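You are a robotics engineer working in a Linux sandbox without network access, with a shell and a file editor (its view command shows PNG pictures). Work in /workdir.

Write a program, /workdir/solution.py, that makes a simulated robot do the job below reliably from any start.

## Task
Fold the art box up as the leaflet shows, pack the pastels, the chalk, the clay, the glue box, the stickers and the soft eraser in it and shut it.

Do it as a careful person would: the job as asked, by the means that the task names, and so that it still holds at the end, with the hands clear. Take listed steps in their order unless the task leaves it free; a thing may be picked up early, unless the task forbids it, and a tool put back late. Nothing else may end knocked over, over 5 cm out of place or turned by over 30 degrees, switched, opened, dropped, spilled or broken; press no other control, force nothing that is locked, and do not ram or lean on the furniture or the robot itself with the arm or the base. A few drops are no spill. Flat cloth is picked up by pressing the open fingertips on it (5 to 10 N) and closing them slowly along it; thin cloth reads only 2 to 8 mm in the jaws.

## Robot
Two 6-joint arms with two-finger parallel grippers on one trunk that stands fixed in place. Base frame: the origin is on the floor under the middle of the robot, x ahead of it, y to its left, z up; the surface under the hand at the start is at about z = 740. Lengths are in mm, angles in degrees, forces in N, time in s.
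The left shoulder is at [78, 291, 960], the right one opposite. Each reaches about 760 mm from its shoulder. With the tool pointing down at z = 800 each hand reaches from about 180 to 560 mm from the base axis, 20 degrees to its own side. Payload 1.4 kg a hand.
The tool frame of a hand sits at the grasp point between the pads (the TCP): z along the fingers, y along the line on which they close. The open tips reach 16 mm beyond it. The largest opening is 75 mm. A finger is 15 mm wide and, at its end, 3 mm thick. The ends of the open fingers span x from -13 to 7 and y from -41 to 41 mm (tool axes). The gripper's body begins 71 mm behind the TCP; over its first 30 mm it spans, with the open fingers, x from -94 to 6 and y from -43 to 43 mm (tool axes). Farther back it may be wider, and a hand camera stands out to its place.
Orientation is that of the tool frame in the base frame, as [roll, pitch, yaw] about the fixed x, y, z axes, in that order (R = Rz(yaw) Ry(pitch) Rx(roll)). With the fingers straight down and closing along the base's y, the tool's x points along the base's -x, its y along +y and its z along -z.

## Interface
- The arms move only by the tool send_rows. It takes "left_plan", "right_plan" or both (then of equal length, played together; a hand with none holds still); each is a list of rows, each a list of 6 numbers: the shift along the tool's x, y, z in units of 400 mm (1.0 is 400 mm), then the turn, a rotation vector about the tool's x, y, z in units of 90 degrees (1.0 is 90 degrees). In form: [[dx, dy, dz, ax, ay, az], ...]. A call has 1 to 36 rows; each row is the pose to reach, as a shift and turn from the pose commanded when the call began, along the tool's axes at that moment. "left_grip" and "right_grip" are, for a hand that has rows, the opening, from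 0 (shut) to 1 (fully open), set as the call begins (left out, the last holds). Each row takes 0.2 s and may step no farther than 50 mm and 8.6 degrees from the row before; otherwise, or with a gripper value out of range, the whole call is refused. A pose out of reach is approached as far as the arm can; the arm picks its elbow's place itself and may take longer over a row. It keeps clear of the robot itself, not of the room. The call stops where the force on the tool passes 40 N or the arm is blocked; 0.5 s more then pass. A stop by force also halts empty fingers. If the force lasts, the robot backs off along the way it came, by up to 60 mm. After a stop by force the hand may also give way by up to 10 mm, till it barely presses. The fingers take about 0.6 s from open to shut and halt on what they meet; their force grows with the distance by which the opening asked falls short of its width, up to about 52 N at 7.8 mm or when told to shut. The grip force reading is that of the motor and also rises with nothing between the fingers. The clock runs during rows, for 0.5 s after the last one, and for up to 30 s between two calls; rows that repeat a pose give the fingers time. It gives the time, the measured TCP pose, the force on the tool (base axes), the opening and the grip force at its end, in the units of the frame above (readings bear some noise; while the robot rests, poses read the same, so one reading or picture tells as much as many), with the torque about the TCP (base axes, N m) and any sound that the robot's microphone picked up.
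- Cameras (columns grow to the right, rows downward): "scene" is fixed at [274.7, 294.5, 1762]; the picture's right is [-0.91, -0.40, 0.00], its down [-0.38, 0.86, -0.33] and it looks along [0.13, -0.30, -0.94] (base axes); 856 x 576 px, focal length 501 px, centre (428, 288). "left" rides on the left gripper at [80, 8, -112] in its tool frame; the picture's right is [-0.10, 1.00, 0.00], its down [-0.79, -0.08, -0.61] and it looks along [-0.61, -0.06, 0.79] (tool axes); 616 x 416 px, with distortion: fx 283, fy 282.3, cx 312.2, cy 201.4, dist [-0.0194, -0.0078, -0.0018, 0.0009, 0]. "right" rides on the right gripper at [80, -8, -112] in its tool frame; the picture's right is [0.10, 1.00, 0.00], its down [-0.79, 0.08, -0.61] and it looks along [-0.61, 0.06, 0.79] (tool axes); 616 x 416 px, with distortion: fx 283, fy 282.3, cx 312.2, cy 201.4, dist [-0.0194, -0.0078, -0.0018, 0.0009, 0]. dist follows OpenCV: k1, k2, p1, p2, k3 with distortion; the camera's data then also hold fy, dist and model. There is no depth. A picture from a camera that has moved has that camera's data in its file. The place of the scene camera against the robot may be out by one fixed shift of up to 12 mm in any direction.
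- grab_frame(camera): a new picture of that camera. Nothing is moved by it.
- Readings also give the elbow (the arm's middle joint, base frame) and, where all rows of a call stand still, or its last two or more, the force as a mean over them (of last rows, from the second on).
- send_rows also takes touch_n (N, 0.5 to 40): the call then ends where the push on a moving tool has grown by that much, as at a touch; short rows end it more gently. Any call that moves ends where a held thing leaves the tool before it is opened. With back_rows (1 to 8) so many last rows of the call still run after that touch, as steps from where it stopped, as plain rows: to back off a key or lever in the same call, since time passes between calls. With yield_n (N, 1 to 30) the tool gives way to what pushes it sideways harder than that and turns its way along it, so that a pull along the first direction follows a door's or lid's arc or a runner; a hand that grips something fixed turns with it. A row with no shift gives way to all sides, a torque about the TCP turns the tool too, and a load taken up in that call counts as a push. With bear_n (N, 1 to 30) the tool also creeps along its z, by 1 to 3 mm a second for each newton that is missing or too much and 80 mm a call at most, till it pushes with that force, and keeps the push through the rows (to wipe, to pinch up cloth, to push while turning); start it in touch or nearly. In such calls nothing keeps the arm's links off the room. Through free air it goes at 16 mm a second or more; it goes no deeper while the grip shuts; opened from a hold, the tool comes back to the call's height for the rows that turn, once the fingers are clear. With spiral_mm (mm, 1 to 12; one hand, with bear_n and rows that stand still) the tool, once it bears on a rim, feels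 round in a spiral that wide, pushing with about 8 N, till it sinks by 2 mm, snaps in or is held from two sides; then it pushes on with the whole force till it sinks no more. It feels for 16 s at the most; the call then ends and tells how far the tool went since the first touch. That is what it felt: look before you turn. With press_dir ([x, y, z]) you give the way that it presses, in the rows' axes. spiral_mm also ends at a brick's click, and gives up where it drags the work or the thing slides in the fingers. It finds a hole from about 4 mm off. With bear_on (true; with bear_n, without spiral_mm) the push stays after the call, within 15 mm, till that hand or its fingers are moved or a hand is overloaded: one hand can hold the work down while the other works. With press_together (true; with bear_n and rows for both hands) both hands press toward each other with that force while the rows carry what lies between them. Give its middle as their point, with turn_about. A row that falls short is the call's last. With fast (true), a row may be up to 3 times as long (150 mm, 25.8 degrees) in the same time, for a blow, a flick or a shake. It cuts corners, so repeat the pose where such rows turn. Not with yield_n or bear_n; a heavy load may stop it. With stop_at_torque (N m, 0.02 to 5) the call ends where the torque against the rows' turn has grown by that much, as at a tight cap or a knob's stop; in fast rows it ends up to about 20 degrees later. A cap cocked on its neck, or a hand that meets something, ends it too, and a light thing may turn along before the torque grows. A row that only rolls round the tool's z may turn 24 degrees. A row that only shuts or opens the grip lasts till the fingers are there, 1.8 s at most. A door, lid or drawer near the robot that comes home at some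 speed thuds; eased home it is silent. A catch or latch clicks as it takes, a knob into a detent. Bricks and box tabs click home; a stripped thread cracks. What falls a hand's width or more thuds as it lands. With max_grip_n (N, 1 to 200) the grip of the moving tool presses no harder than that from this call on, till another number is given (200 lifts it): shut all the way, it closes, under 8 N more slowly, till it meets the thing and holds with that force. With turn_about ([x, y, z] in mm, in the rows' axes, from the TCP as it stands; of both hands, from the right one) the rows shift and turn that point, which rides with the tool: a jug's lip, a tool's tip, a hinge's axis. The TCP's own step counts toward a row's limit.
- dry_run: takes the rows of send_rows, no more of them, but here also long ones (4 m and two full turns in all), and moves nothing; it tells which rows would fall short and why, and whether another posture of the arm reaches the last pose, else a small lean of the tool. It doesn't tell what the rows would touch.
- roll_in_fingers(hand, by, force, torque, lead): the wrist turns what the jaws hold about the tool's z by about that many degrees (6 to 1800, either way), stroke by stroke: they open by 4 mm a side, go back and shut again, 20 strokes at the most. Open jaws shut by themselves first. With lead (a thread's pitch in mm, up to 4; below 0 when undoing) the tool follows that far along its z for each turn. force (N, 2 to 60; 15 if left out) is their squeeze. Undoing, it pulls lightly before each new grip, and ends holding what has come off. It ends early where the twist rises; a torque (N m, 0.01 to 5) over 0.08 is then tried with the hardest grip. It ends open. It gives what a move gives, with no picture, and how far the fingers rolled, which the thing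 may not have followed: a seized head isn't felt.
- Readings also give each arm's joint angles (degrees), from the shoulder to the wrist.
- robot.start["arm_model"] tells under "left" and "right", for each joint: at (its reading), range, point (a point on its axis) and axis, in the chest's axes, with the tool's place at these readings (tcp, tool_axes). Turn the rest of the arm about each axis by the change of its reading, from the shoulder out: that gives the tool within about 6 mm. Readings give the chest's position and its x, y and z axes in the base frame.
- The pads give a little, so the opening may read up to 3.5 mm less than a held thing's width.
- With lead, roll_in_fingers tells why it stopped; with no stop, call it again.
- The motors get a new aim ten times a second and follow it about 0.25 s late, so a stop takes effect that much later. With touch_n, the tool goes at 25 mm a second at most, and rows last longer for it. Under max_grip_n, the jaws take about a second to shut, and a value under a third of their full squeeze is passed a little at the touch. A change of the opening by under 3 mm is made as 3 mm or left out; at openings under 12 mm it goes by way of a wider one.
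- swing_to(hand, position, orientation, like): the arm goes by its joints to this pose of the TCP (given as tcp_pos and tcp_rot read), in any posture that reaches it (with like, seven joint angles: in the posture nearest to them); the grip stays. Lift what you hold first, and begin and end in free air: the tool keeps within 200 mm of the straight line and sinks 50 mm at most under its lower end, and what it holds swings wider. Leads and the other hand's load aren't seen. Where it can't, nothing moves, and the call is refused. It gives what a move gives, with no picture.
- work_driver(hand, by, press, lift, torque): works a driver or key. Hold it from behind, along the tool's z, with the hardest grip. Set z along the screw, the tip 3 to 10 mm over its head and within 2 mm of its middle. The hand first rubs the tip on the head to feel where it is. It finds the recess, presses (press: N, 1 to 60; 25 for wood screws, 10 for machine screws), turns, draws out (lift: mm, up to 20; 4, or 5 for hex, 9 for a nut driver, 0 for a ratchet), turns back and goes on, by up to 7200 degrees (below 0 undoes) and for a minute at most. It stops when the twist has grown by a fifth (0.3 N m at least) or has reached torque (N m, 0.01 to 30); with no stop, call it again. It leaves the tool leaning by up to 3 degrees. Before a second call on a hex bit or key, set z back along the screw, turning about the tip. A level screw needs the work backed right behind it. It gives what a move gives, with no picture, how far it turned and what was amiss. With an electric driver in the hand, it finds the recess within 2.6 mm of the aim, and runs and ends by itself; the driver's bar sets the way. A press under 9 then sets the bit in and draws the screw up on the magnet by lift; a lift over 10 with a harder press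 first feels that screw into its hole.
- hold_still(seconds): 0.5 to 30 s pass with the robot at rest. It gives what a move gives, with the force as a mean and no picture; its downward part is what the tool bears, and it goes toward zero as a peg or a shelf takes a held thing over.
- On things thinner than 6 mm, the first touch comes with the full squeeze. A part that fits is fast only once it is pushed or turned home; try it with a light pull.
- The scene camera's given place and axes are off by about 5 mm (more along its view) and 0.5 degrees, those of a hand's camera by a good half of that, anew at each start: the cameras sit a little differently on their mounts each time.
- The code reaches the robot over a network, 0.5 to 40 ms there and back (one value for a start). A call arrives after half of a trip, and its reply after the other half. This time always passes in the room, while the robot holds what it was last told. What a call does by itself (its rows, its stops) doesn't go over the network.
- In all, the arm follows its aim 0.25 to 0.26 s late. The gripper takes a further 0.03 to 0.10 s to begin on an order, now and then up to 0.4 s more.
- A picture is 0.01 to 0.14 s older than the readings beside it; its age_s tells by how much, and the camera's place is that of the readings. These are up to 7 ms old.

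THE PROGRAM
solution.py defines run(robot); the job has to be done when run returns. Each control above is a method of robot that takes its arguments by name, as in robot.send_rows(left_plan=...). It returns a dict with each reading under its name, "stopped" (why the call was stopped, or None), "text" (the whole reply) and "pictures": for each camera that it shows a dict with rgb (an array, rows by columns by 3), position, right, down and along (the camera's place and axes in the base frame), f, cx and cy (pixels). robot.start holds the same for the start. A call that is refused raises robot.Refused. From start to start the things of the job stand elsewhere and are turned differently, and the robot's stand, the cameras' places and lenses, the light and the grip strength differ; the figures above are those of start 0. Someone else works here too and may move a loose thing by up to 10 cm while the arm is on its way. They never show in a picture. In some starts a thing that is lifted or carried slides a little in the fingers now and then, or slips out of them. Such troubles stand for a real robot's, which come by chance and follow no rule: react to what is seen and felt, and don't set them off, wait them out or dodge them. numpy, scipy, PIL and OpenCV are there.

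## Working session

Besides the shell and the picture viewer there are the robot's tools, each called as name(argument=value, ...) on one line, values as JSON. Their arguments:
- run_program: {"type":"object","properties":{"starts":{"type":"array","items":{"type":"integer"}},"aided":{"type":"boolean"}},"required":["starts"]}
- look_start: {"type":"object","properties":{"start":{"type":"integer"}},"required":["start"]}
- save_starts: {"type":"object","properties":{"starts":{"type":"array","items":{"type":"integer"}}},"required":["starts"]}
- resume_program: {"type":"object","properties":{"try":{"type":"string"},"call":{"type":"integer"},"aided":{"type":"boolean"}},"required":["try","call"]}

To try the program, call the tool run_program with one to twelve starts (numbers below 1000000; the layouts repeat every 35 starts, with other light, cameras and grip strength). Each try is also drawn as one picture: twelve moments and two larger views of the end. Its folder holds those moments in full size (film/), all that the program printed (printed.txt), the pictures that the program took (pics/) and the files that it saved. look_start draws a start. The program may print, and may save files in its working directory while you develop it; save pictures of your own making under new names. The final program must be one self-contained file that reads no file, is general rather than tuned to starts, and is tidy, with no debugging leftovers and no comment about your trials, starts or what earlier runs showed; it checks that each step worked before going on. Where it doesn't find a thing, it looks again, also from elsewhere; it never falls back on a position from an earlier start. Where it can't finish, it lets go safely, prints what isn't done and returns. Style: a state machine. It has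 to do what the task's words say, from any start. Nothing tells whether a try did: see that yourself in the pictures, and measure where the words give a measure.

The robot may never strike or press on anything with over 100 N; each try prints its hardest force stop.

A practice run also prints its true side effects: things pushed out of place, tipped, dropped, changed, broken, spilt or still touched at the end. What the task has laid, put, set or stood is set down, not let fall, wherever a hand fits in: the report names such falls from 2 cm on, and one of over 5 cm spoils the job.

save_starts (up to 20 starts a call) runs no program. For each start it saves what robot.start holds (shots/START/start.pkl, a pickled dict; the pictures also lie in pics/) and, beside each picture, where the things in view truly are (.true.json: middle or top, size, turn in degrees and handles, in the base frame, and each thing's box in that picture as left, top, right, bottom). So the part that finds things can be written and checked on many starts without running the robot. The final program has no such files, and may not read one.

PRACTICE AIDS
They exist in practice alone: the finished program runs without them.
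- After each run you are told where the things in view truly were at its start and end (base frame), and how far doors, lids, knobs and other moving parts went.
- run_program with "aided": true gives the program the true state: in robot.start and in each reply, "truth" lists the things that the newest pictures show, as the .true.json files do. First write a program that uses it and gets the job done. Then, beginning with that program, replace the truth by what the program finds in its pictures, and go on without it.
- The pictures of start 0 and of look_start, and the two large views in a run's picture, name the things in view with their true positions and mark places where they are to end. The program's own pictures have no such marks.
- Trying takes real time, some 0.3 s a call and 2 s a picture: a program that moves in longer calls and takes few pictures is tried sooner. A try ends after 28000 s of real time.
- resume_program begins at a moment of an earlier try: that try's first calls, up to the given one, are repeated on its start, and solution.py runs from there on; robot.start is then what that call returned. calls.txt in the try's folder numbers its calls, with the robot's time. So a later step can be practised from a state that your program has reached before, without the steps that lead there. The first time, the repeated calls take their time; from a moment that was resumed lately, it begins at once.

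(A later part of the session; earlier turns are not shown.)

View /tmp/m0.png

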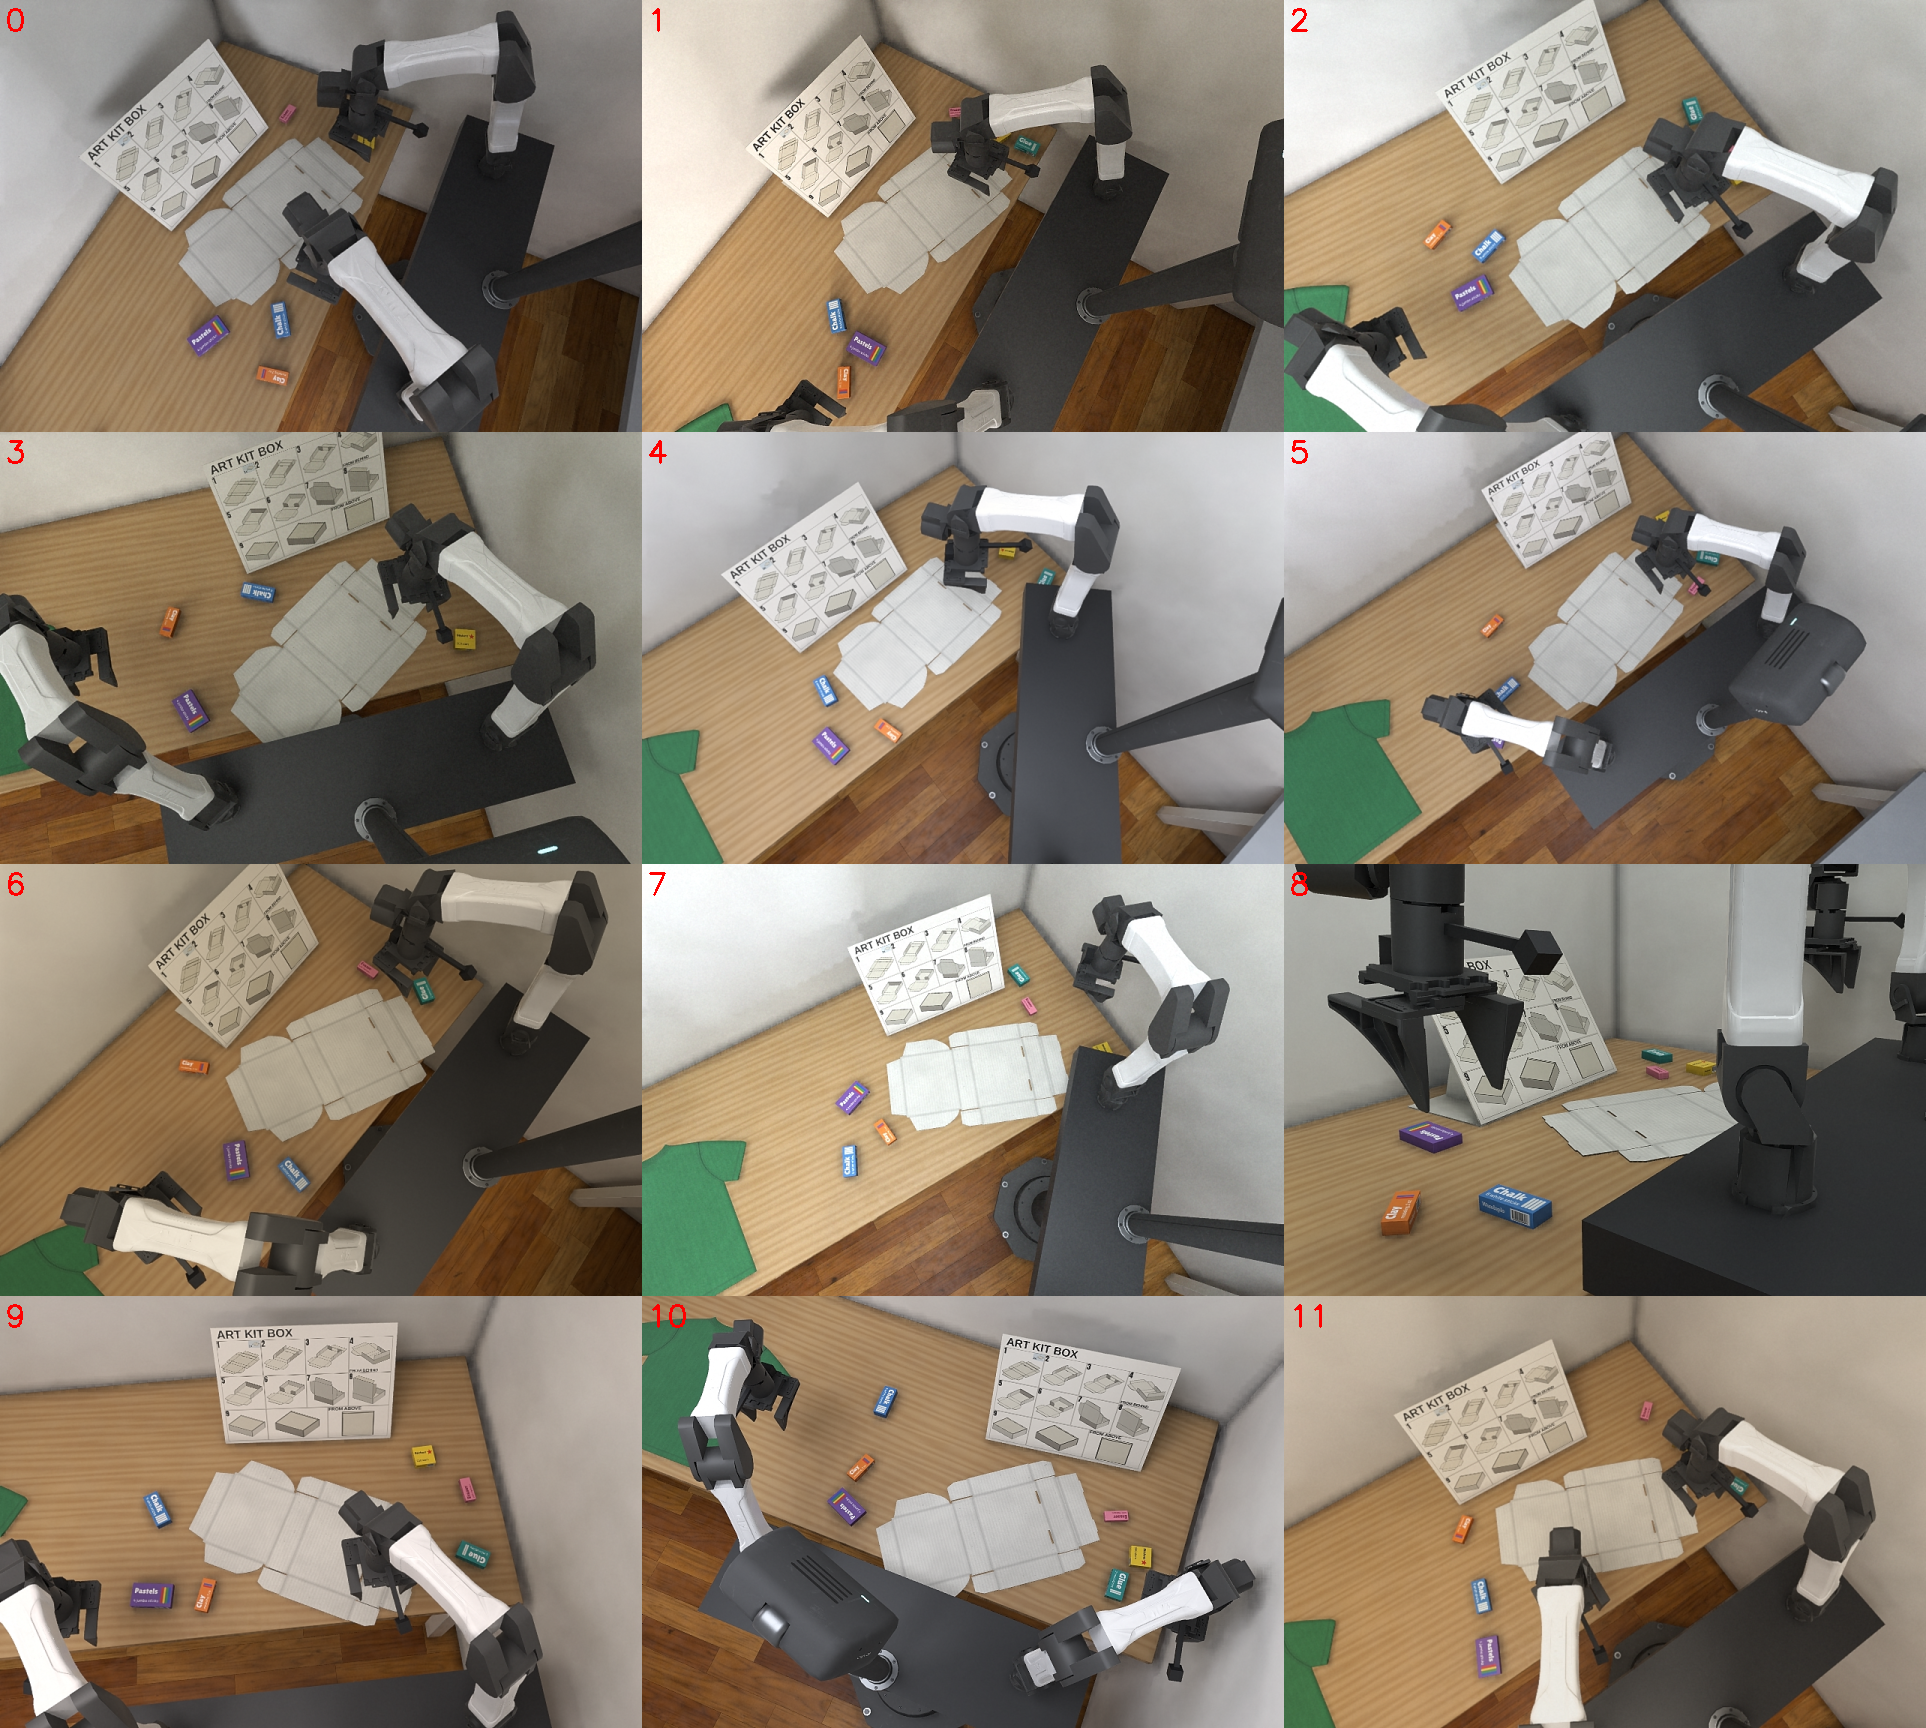

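View /tmp/a.png

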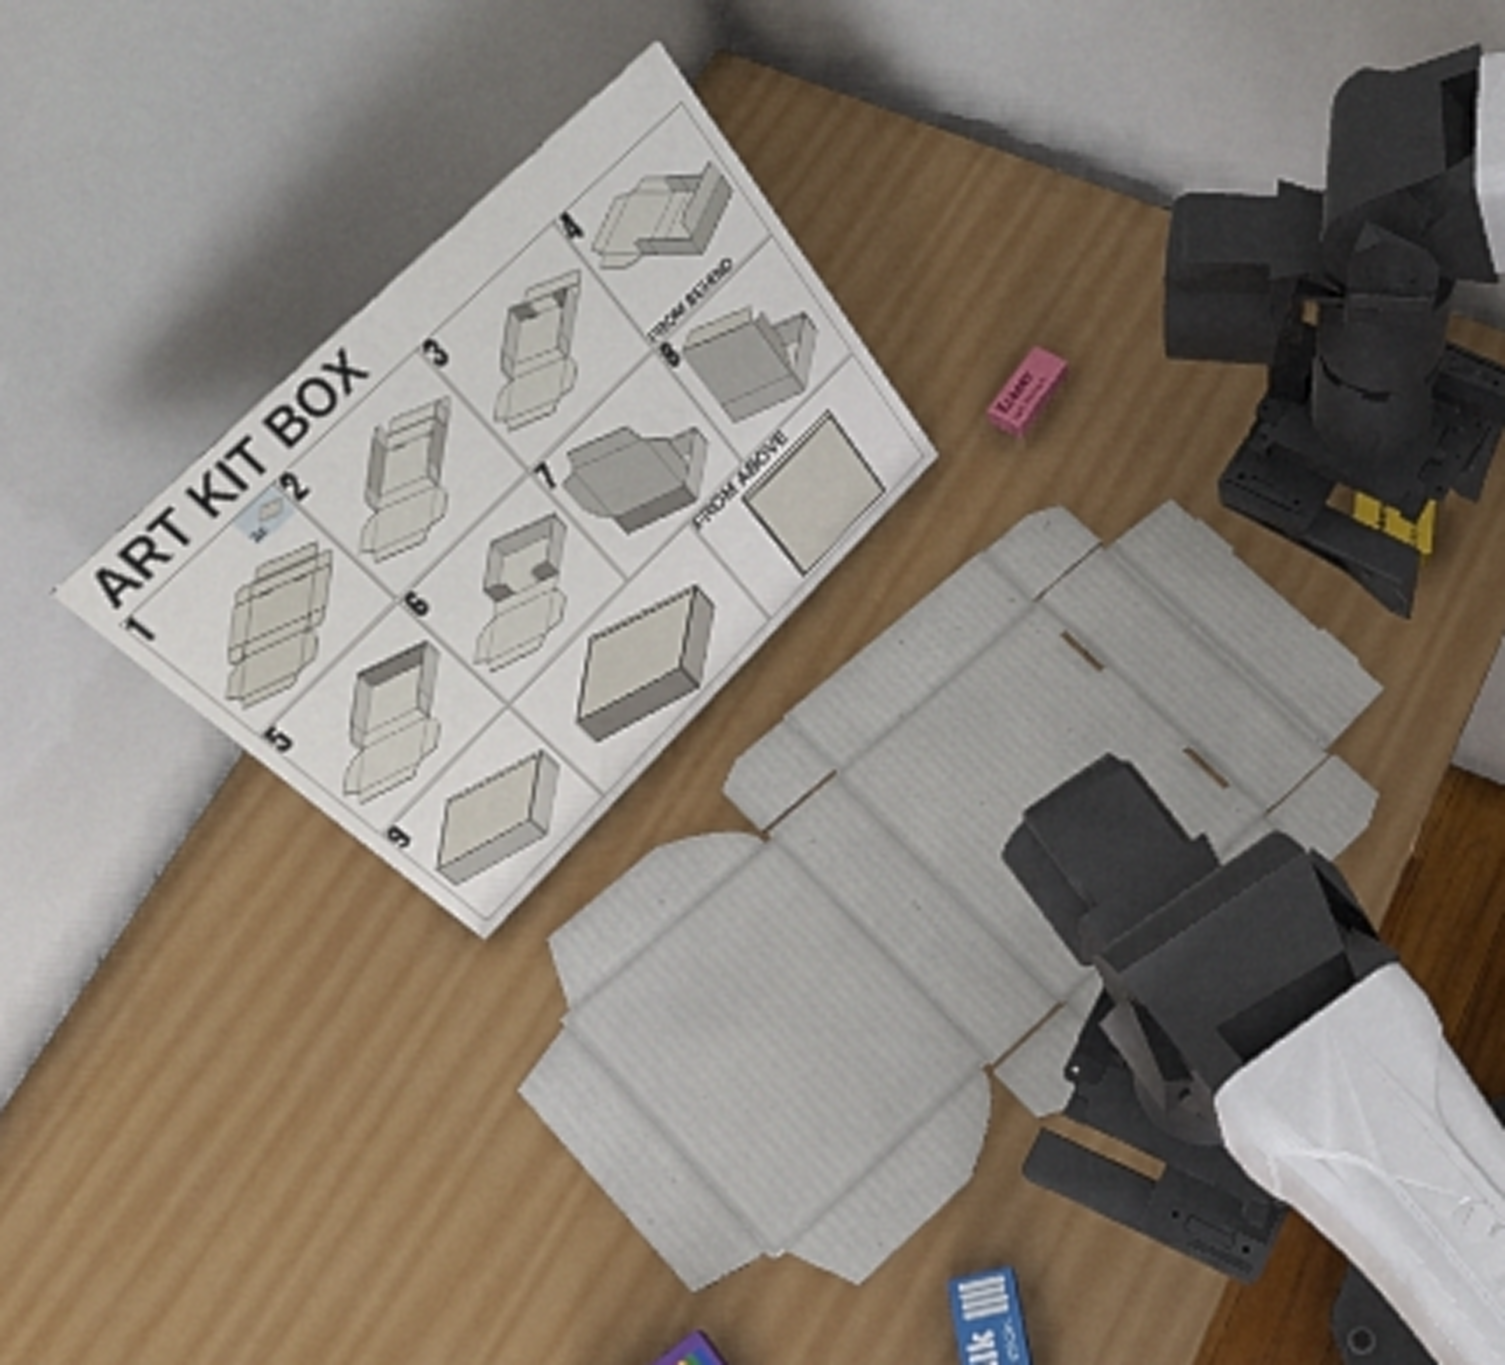

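View /tmp/m12.png

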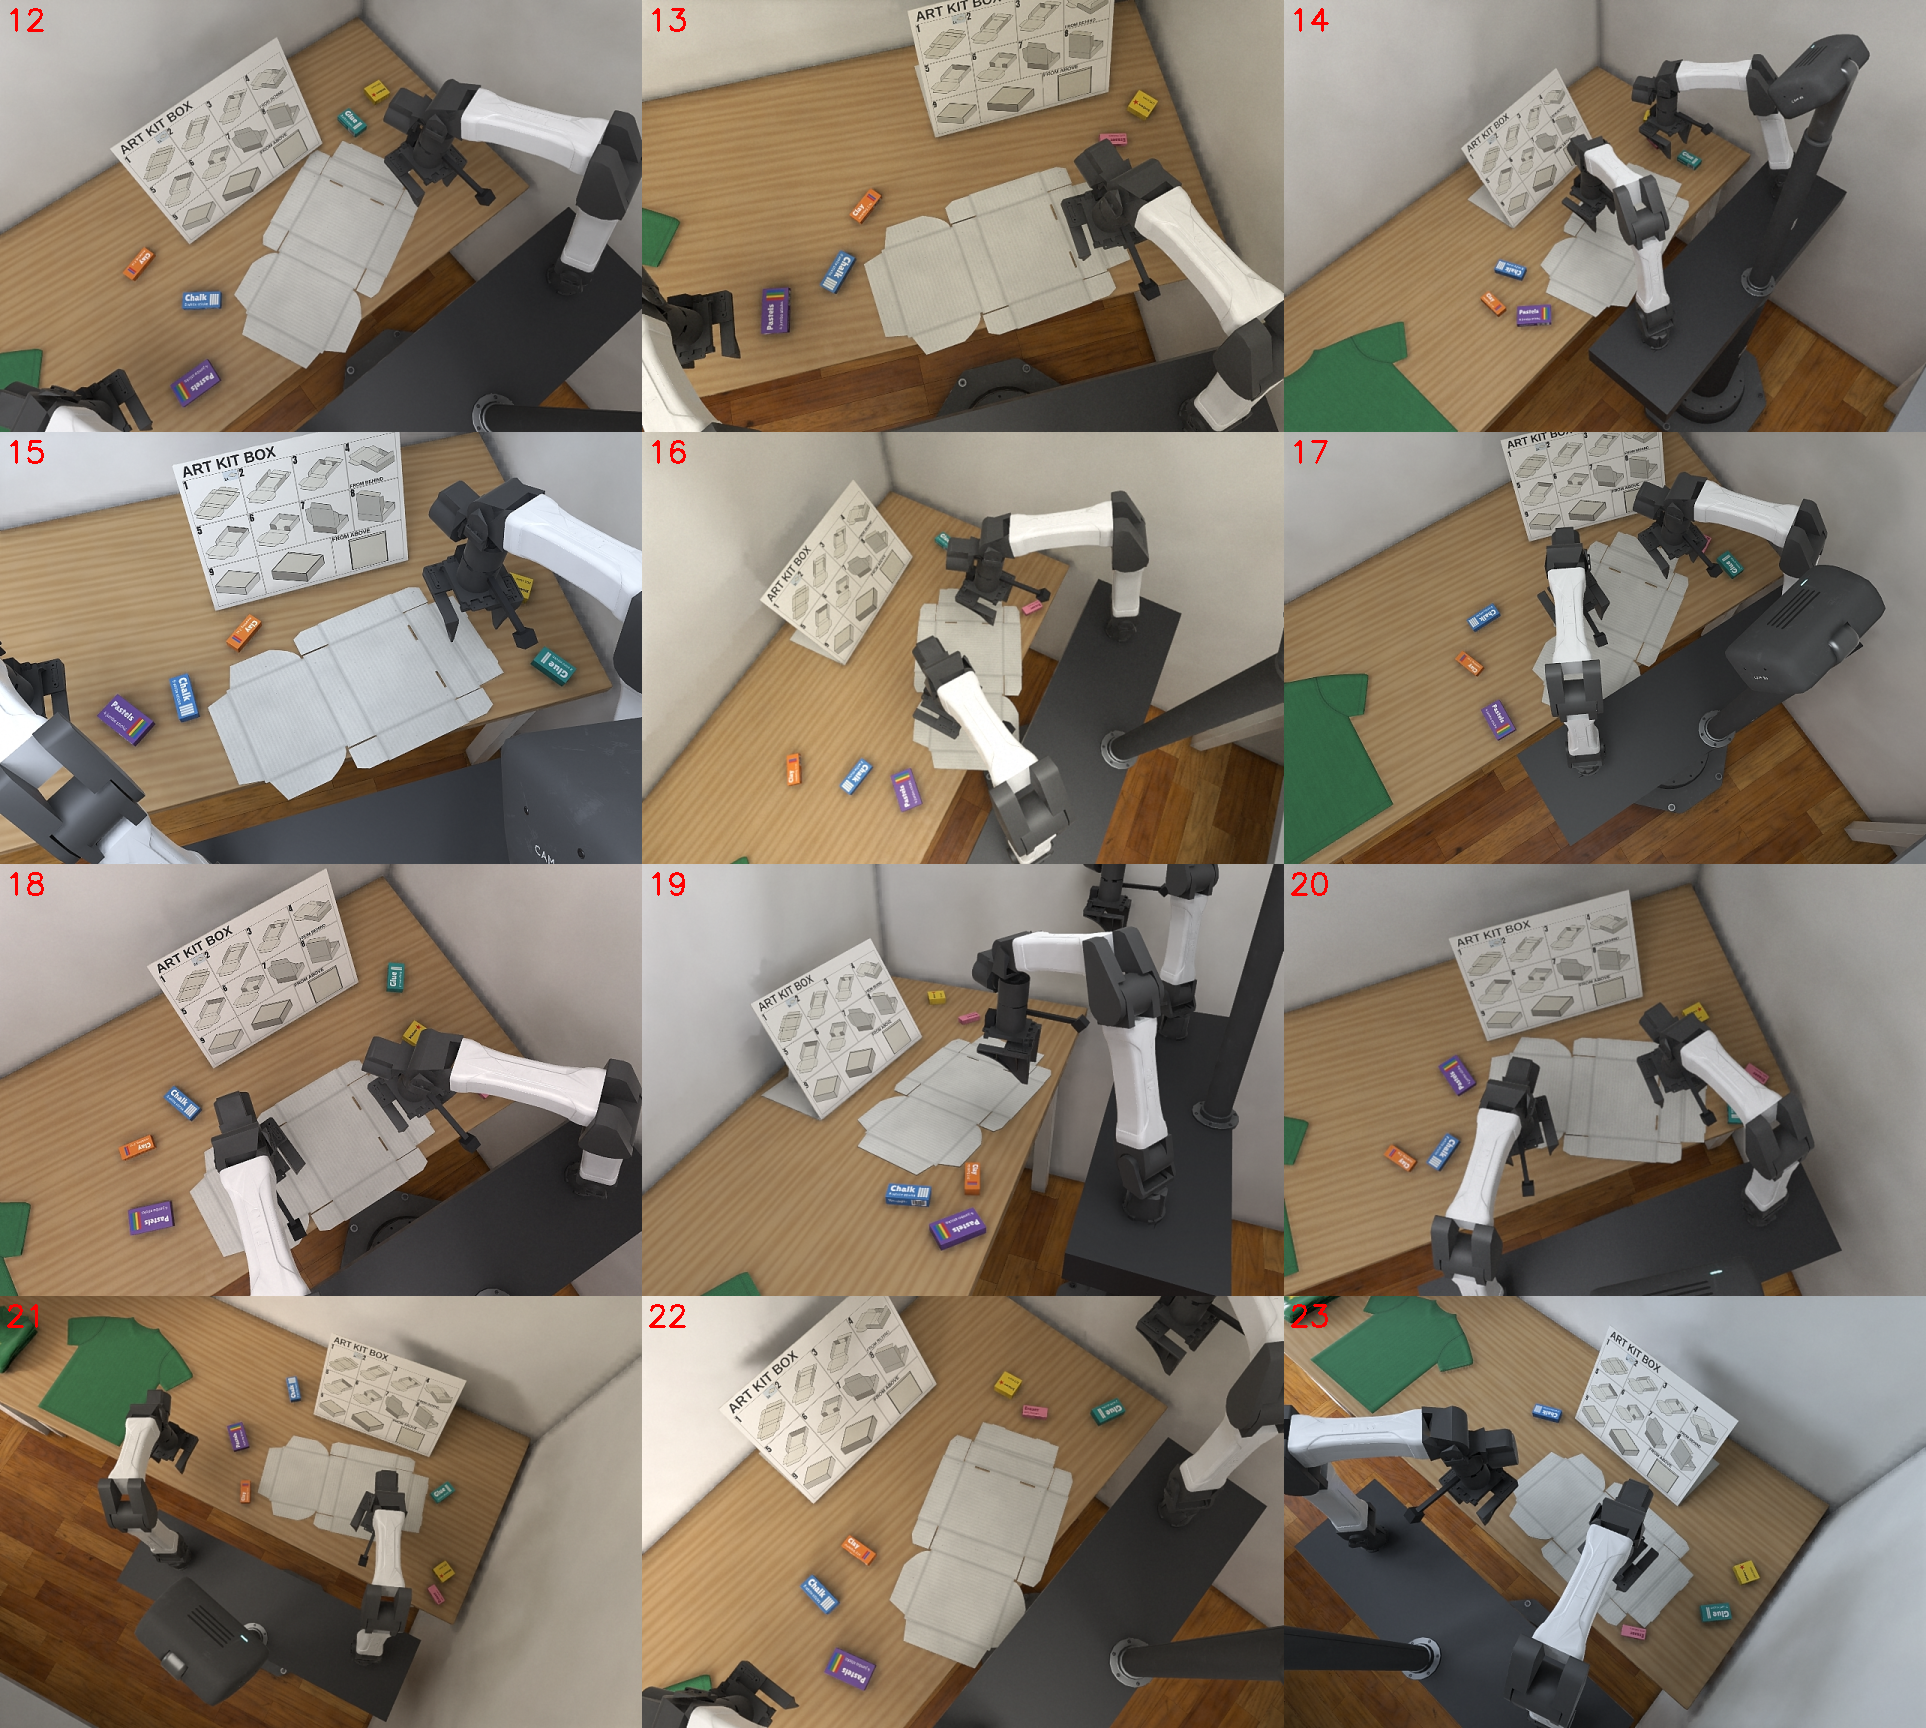

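View /tmp/m24.png

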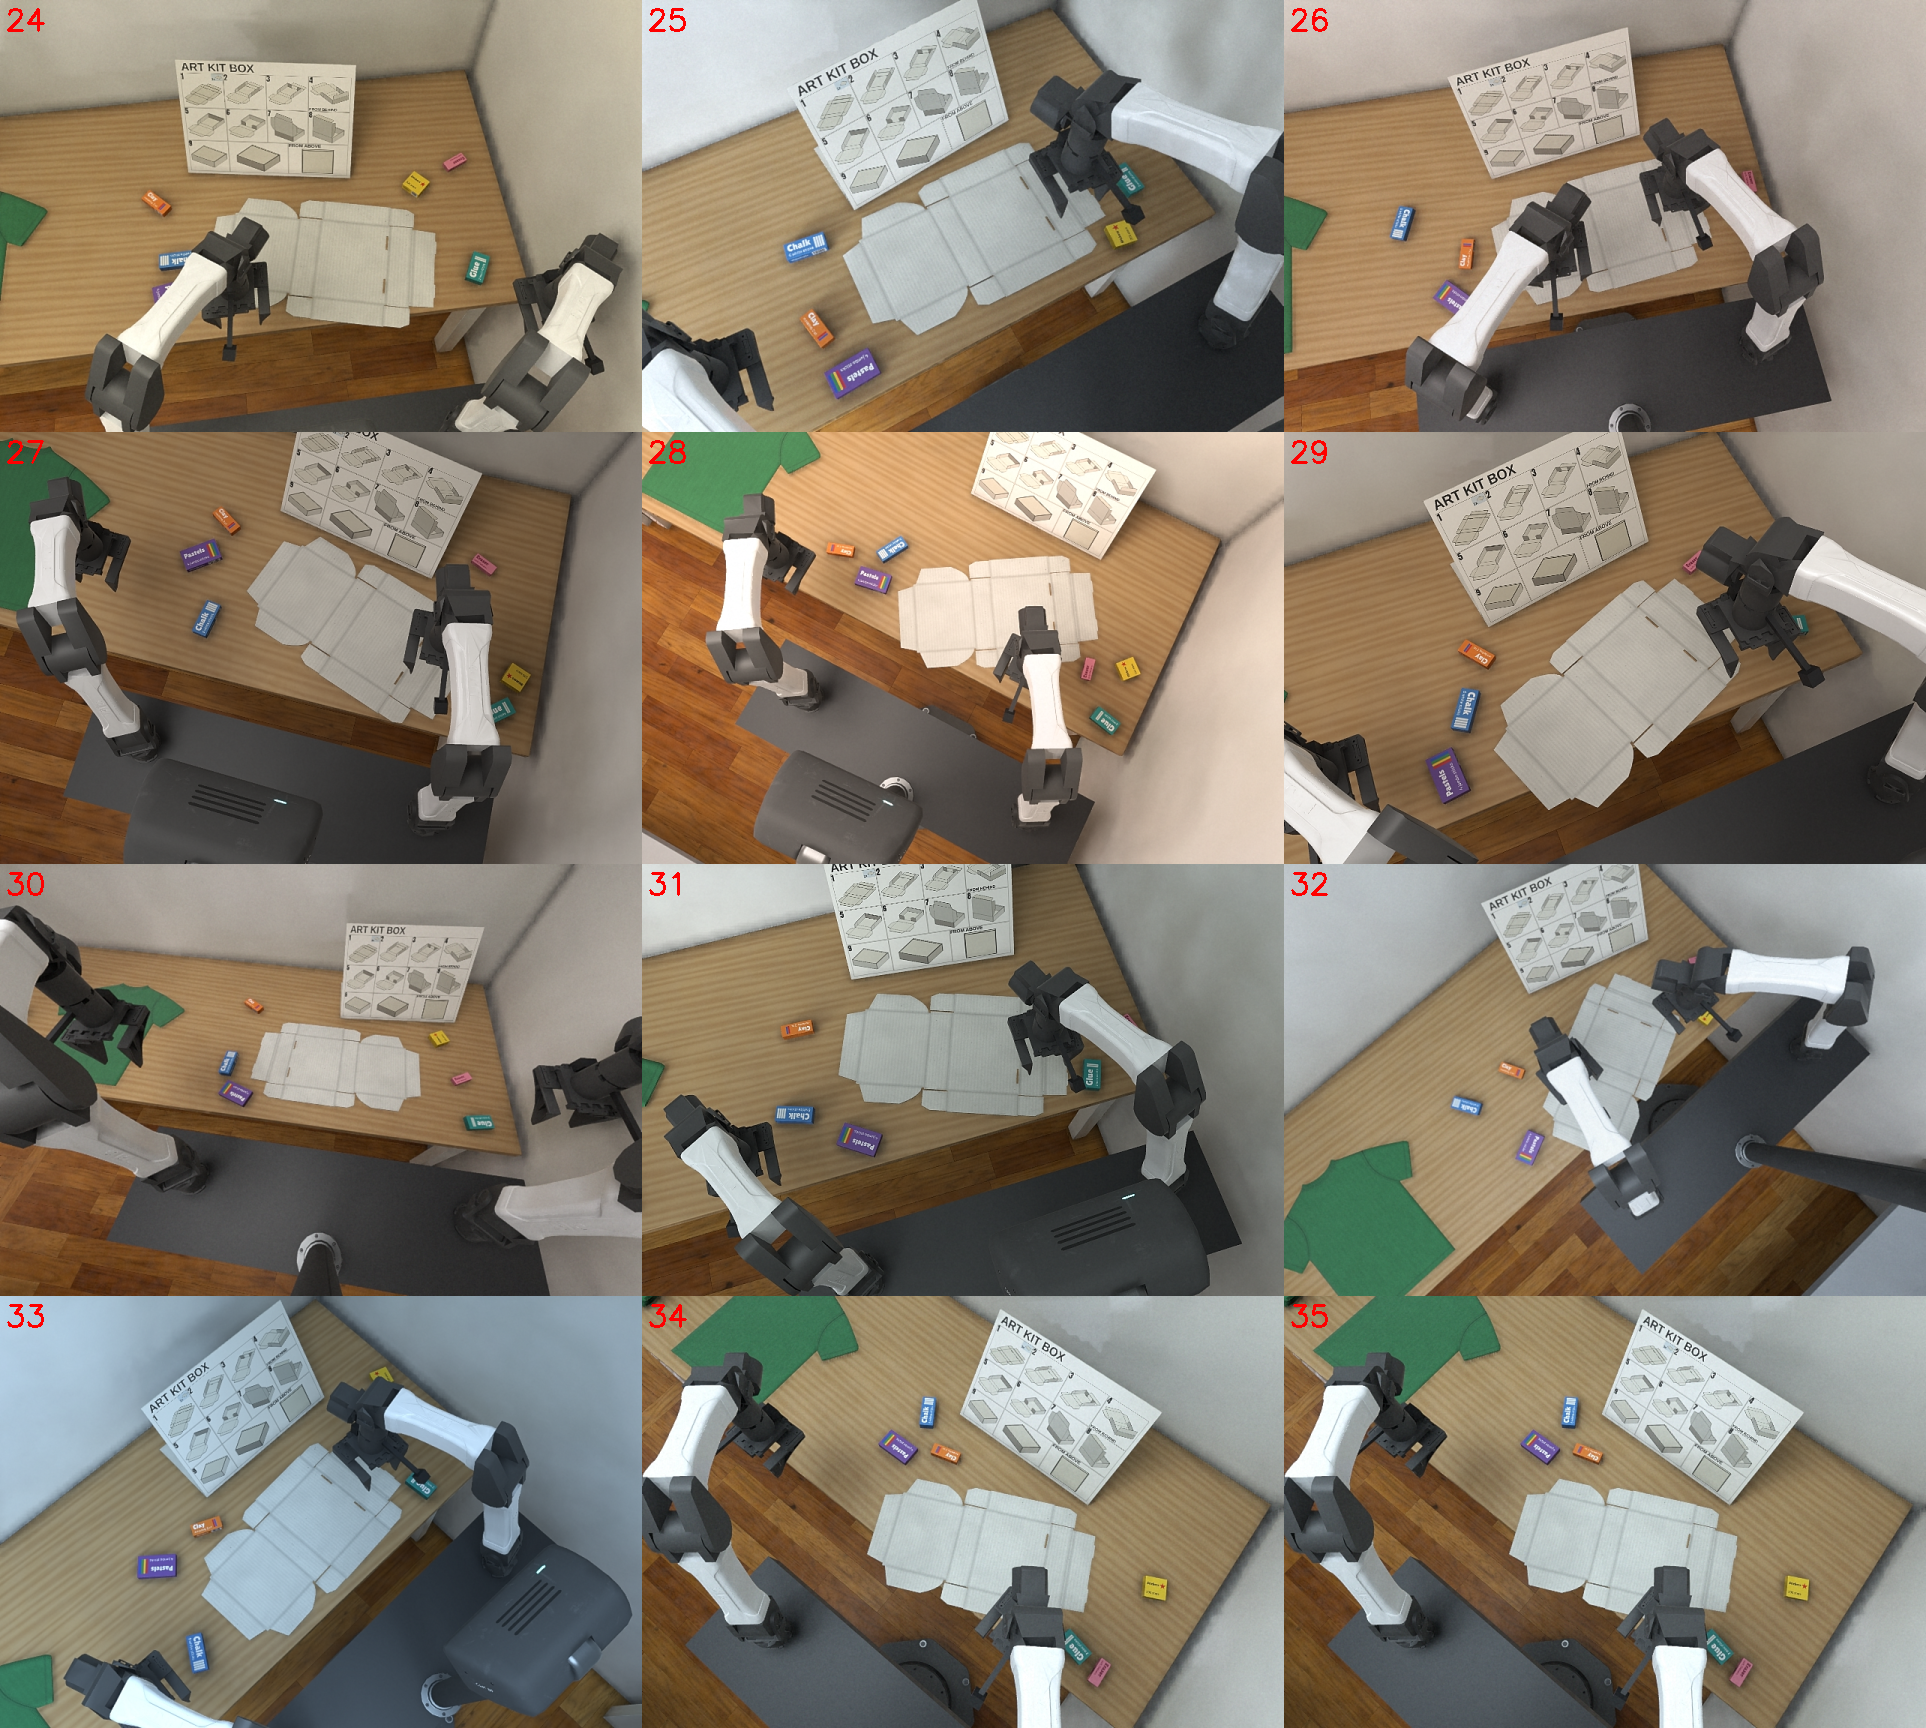

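```bash
cd /workdir; python3 -c "
import json,pickle,numpy as np
names=set()
for s in range(35):
    t=json.load(open(f'shots/{s}/pics/000_scene.true.json'))['things']
    d=pickle.load(open(f'shots/{s}/start.pkl','rb'))
    T={x['name']:x for x in t}
    names|=set(T)
    b=T['art box']
    o=f\"{s:2d} box {b['centre']} {b['size']} yaw {b['yaw']} |\"
    for n in ['pastels','chalk','clay','glue box','stickers','soft eraser']:
        if n in T: o+=f\" {n[:3]} {int(T[n]['centre'][0])},{int(T[n]['centre'][1])}\"
    print(o, '| cam',d['pictures']['scene']['position'].astype(int), int(d['pictures']['scene']['f']), d['chest position'])
print(names)
"; python3 -c "import numpy,scipy,cv2,PIL;print(numpy.__version__,scipy.__version__,cv2.__version__)"; python3 -c "import matplotlib; print(matplotlib.__version__)"; python3 -c "import mujoco"; which gcc g++
```

```text
 0 box [523.0, -47.0, 741.0] [203.0, 173.0, 3.0] yaw -22.0 | pas 557,374 cha 407,266 cla 367,392 glu 397,-404 sti 399,-304 sof 659,-300 | cam [ 274  294 1762] 501 [-0.0, -0.0, 959.9]
 1 box [451.0, -93.0, 741.0] [203.0, 173.0, 3.0] yaw -18.0 | pas 402,380 cha 520,353 cla 404,477 glu 311,-371 sti 406,-365 sof 561,-368 | cam [ 193  239 1827] 506 [0.0, -0.0, 959.9]
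 2 box [399.0, -88.0, 741.0] [203.0, 173.0, 3.0] yaw 6.0 | pas 450,363 cha 532,271 cla 630,369 glu 565,-395 sti 347,-390 sof 431,-406 | cam [ 213  133 1828] 561 [0.1, -0.1, 959.8]
 3 box [386.0, -65.0, 741.0] [203.0, 173.0, 3.0] yaw 33.0 | pas 287,365 cha 549,138 cla 525,376 glu 523,-315 sti 295,-345 sof 560,-407 | cam [ 117   76 1816] 569 [-0.1, 0.2, 959.9]
 4 box [420.0, -366.0, 741.0] [203.0, 173.0, 3.0] yaw -38.0 | pas 653,64 cha 702,-84 cla 505,8 glu 88,-512 sti 216,-611 sof 337,-622 | cam [ 292  143 1808] 502 [0.2, 0.0, 960.0]
 5 box [386.0, -16.0, 741.0] [203.0, 173.0, 3.0] yaw 12.0 | pas 308,534 cha 392,419 cla 587,338 glu 357,-349 sti 542,-322 sof 304,-258 | cam [  43  292 2181] 627 [0.1, 0.0, 960.0]
 6 box [364.0, -77.0, 741.0] [203.0, 173.0, 3.0] yaw -25.0 | pas 409,345 cha 275,279 cla 665,237 glu 327,-342 sti 458,-423 sof 491,-295 | cam [ 185  287 1777] 539 [-0.0, -0.1, 960.0]
 7 box [358.0, -341.0, 741.0] [203.0, 173.0, 3.0] yaw -66.0 | pas 771,-144 cha 713,35 cla 643,-70 glu 379,-687 sti 67,-482 sof 321,-582 | cam [ 373   55 1840] 494 [-0.2, -0.0, 960.0]
 8 box [410.0, -90.0, 741.0] [203.0, 173.0, 3.0] yaw 152.0 | pas 650,228 cha 373,310 cla 471,400 glu 653,-434 sti 511,-399 sof 573,-313 | cam [-102  752 1098] 791 [0.2, -0.1, 960.1]
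 9 box [484.0, -66.0, 741.0] [203.0, 173.0, 3.0] yaw -27.0 | pas 411,366 cha 622,353 cla 399,245 glu 431,-383 sti 698,-311 sof 597,-404 | cam [  42   31 2103] 791 [-0.1, -0.1, 960.0]
10 box [413.0, -158.0, 741.0] [203.0, 173.0, 3.0] yaw 36.0 | pas 297,263 cha 615,295 cla 410,275 glu 354,-446 sti 443,-480 sof 526,-393 | cam [ -60 -203 2151] 762 [-0.1, -0.0, 960.0]
11 box [510.0, -111.0, 741.0] [203.0, 173.0, 3.0] yaw -23.0 | pas 383,380 cha 523,324 cla 714,280 glu 399,-425 sti 594,-390 sof 737,-361 | cam [ 224  130 1822] 534 [-0.0, -0.1, 960.0]
12 box [472.0, -49.0, 741.0] [203.0, 173.0, 3.0] yaw 26.0 | pas 367,434 cha 509,328 cla 672,400 glu 669,-236 sti 702,-348 sof 531,-335 | cam [ 178  232 1828] 623 [0.0, 0.1, 960.0]
13 box [450.0, -109.0, 741.0] [203.0, 173.0, 3.0] yaw 6.0 | pas 441,440 cha 491,299 cla 621,215 glu 431,-386 sti 711,-451 sof 645,-360 | cam [ 243   79 1874] 711 [0.3, 0.0, 960.0]
14 box [403.0, -8.0, 741.0] [203.0, 173.0, 3.0] yaw 13.0 | pas 376,423 cha 529,366 cla 485,473 glu 393,-315 sti 608,-388 sof 532,-308 | cam [-262  856 2227] 791 [0.2, 0.1, 960.0]
15 box [398.0, -75.0, 741.0] [203.0, 173.0, 3.0] yaw 10.0 | pas 432,431 cha 446,319 cla 551,182 glu 322,-381 sti 505,-386 sof 516,-298 | cam [   4  173 1783] 774 [0.0, 0.1, 960.0]
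16 box [413.0, -116.0, 741.0] [203.0, 173.0, 3.0] yaw 26.0 | pas 370,312 cha 500,343 cla 652,404 glu 652,-415 sti 485,-396 sof 301,-321 | cam [ 216  306 1824] 525 [-0.0, 0.1, 960.0]
17 box [388.0, -19.0, 741.0] [203.0, 173.0, 3.0] yaw 33.0 | pas 285,435 cha 553,328 cla 459,424 glu 310,-338 sti 481,-402 sof 403,-310 | cam [ -50  323 2160] 716 [-0.0, 0.0, 960.0]
18 box [391.0, 58.0, 741.0] [203.0, 173.0, 3.0] yaw 0.0 | pas 464,501 cha 658,325 cla 620,460 glu 668,-281 sti 513,-237 sof 329,-288 | cam [ 249  188 1862] 646 [-0.1, 0.1, 960.2]
19 box [503.0, -105.0, 741.0] [203.0, 173.0, 3.0] yaw -13.0 | pas 371,359 cha 490,315 cla 389,228 glu 514,-483 sti 756,-469 sof 618,-385 | cam [ 103 1040 1621] 791 [0.1, 0.0, 960.0]
20 box [421.0, -136.0, 741.0] [203.0, 173.0, 3.0] yaw -25.0 | pas 622,241 cha 446,326 cla 467,427 glu 300,-379 sti 565,-382 sof 365,-464 | cam [  68   43 2164] 791 [-0.1, -0.0, 960.0]
21 box [521.0, -101.0, 741.0] [203.0, 173.0, 3.0] yaw 13.0 | pas 505,368 cha 744,279 cla 345,253 glu 631,-330 sti 392,-435 sof 316,-442 | cam [  97 -145 2216] 613 [0.1, 0.0, 960.0]
22 box [367.0, -99.0, 741.0] [203.0, 173.0, 3.0] yaw 20.0 | pas 367,368 cha 525,301 cla 529,175 glu 310,-465 sti 540,-366 sof 444,-350 | cam [ 184  220 1858] 671 [0.0, 0.1, 960.0]
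23 box [450.0, -146.0, 741.0] [203.0, 173.0, 3.0] yaw -5.0 | pas 320,320 cha 648,294 cla 432,372 glu 484,-450 sti 621,-453 sof 311,-321 | cam [ 183 -326 1807] 535 [0.0, -0.0, 959.8]
24 box [503.0, -173.0, 741.0] [203.0, 173.0, 3.0] yaw -14.0 | pas 449,272 cha 554,245 cla 717,295 glu 444,-465 sti 687,-364 sof 741,-478 | cam [ -27  -31 2090] 791 [0.1, -0.0, 960.1]
25 box [461.0, -111.0, 741.0] [203.0, 173.0, 3.0] yaw 0.0 | pas 312,308 cha 594,296 cla 423,337 glu 413,-396 sti 310,-307 sof 554,-418 | cam [ 100  180 1774] 679 [0.0, -0.0, 960.0]
26 box [413.0, -97.0, 741.0] [203.0, 173.0, 3.0] yaw 5.0 | pas 298,365 cha 516,477 cla 406,323 glu 300,-426 sti 551,-339 sof 462,-436 | cam [ 125   31 1895] 606 [-0.0, 0.0, 960.1]
27 box [442.0, -141.0, 741.0] [203.0, 173.0, 3.0] yaw -20.0 | pas 545,348 cha 389,285 cla 651,312 glu 338,-437 sti 428,-464 sof 694,-342 | cam [  36  -86 2135] 791 [-0.0, -0.1, 960.0]
28 box [542.0, -69.0, 741.0] [203.0, 173.0, 3.0] yaw 32.0 | pas 424,344 cha 527,341 cla 458,469 glu 368,-396 sti 523,-392 sof 474,-297 | cam [ 130  -89 2190] 702 [0.0, 0.0, 960.0]
29 box [463.0, -37.0, 741.0] [203.0, 173.0, 3.0] yaw 22.0 | pas 392,411 cha 503,341 cla 614,285 glu 420,-359 sti 533,-353 sof 644,-244 | cam [  99  207 1806] 722 [-0.1, -0.2, 960.0]
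30 box [480.0, 93.0, 741.0] [203.0, 173.0, 3.0] yaw 180.0 | pas 323,320 cha 426,375 cla 690,363 glu 331,-416 sti 627,-324 sof 475,-385 | cam [  25   10 1473] 334 [-0.1, -0.1, 960.1]
31 box [499.0, -80.0, 741.0] [203.0, 173.0, 3.0] yaw -20.0 | pas 372,261 cha 472,391 cla 684,344 glu 371,-305 sti 537,-365 sof 463,-440 | cam [   5  123 2093] 791 [-0.1, -0.0, 960.0]
32 box [430.0, 37.0, 741.0] [203.0, 173.0, 3.0] yaw 26.0 | pas 370,458 cha 594,517 cla 584,346 glu 372,-308 sti 313,-214 sof 454,-322 | cam [ 285  236 1831] 467 [-0.1, -0.0, 959.8]
33 box [446.0, -127.0, 741.0] [203.0, 173.0, 3.0] yaw 4.0 | pas 627,258 cha 398,320 cla 621,105 glu 328,-363 sti 618,-516 sof 505,-418 | cam [  75  226 2155] 791 [-0.0, 0.1, 960.2]
34 box [525.0, 17.0, 741.0] [203.0, 173.0, 3.0] yaw 25.0 | pas 571,425 cha 699,429 cla 635,314 glu 441,-227 sti 672,-303 sof 430,-304 | cam [ 291  -19 1816] 583 [0.1, -0.0, 959.9]
{'art box right front ear', 'art box right back ear', 'art box back wall', 'green gym shirt', 'art box left lid wing', 'art box front wall', 'art box wall top', 'glue box', 'art box right side', 'art box inside', 'art box right lid wing', 'stickers', 'art box inner wall', 'art box', 'pastels', 'soft eraser', 'art box left back ear', 'clay', 'art box left side', 'art box left front ear', 'art box lid flap', 'chalk', 'art box lid'}
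2.3.5 1.16.1 4.12.0Traceback (most recent call last):
  File "<string>", line 1, in <module>
    import matplotlib; print(matplotlib.__version__)
    ^^^^^^^^^^^^^^^^^
ModuleNotFoundError: No module named 'matplotlib'
which: no gcc in (/usr/local/sbin:/usr/local/bin:/usr/sbin:/usr/bin:/sbin:/bin)
which: no g++ in (/usr/local/sbin:/usr/local/bin:/usr/sbin:/usr/bin:/sbin:/bin)
```

```bash
cd /workdir; python3 -c "
import json,pickle,numpy as np,collections
acc=collections.defaultdict(list)
for s in range(35):
  T={}
  for c in ['scene','left','right']:
    for x in json.load(open(f'shots/{s}/pics/000_{c}.true.json'))['things']: T[x['name']]=x
  b=T['art box']
  ax=None
  ang=[]
  for n in ['art box front wall','art box wall top','art box inner wall']:
    pass
  a=np.radians(b['yaw']); R=np.array([[np.cos(a),-np.sin(a),0],[np.sin(a),np.cos(a),0],[0,0,1]])
  c=np.array(b['centre'])
  for n,x in T.items():
    if n.startswith('art box') and 'pivot' in x:
        h=x.get('handles',[x['centre']])[0]
        acc[n].append(np.r_[R.T@(x['centre']-c),R.T@(x['pivot']-c),R.T@x['axis'],R.T@(h-c),x['now'],x['shut_open']])
    elif n=='art box inside': acc[n].append(np.r_[R.T@(x['top']-c),x['size']])
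    elif n!='art box': acc[n].append(np.r_[x['size'],x['centre'][2]])
np.set_printoptions(precision=1,suppress=True,linewidth=200)
for n,v in sorted(acc.items()):
    v=np.array(v); print(n,len(v),'\n   ',v.mean(0),'\n   sd',v.std(0).max().round(1))
"
python3 -c "
import cv2
im=cv2.imread('/workdir/shots/15/pics/000_scene.png')
cv2.imwrite('/tmp/a.png',cv2.resize(im[0:250,220:560],None,fx=5,fy=5,interpolation=cv2.INTER_CUBIC))
im=cv2.imread('/workdir/shots/8/pics/000_scene.png')
cv2.imwrite('/tmp/b.png',cv2.resize(im,None,fx=2,fy=2,interpolation=cv2.INTER_CUBIC))
"
```

```text
Traceback (most recent call last):
  File "<string>", line 20, in <module>
    elif n!='art box': acc[n].append(np.r_[x['size'],x['centre'][2]])
                                           ~^^^^^^^^
KeyError: 'size'
```

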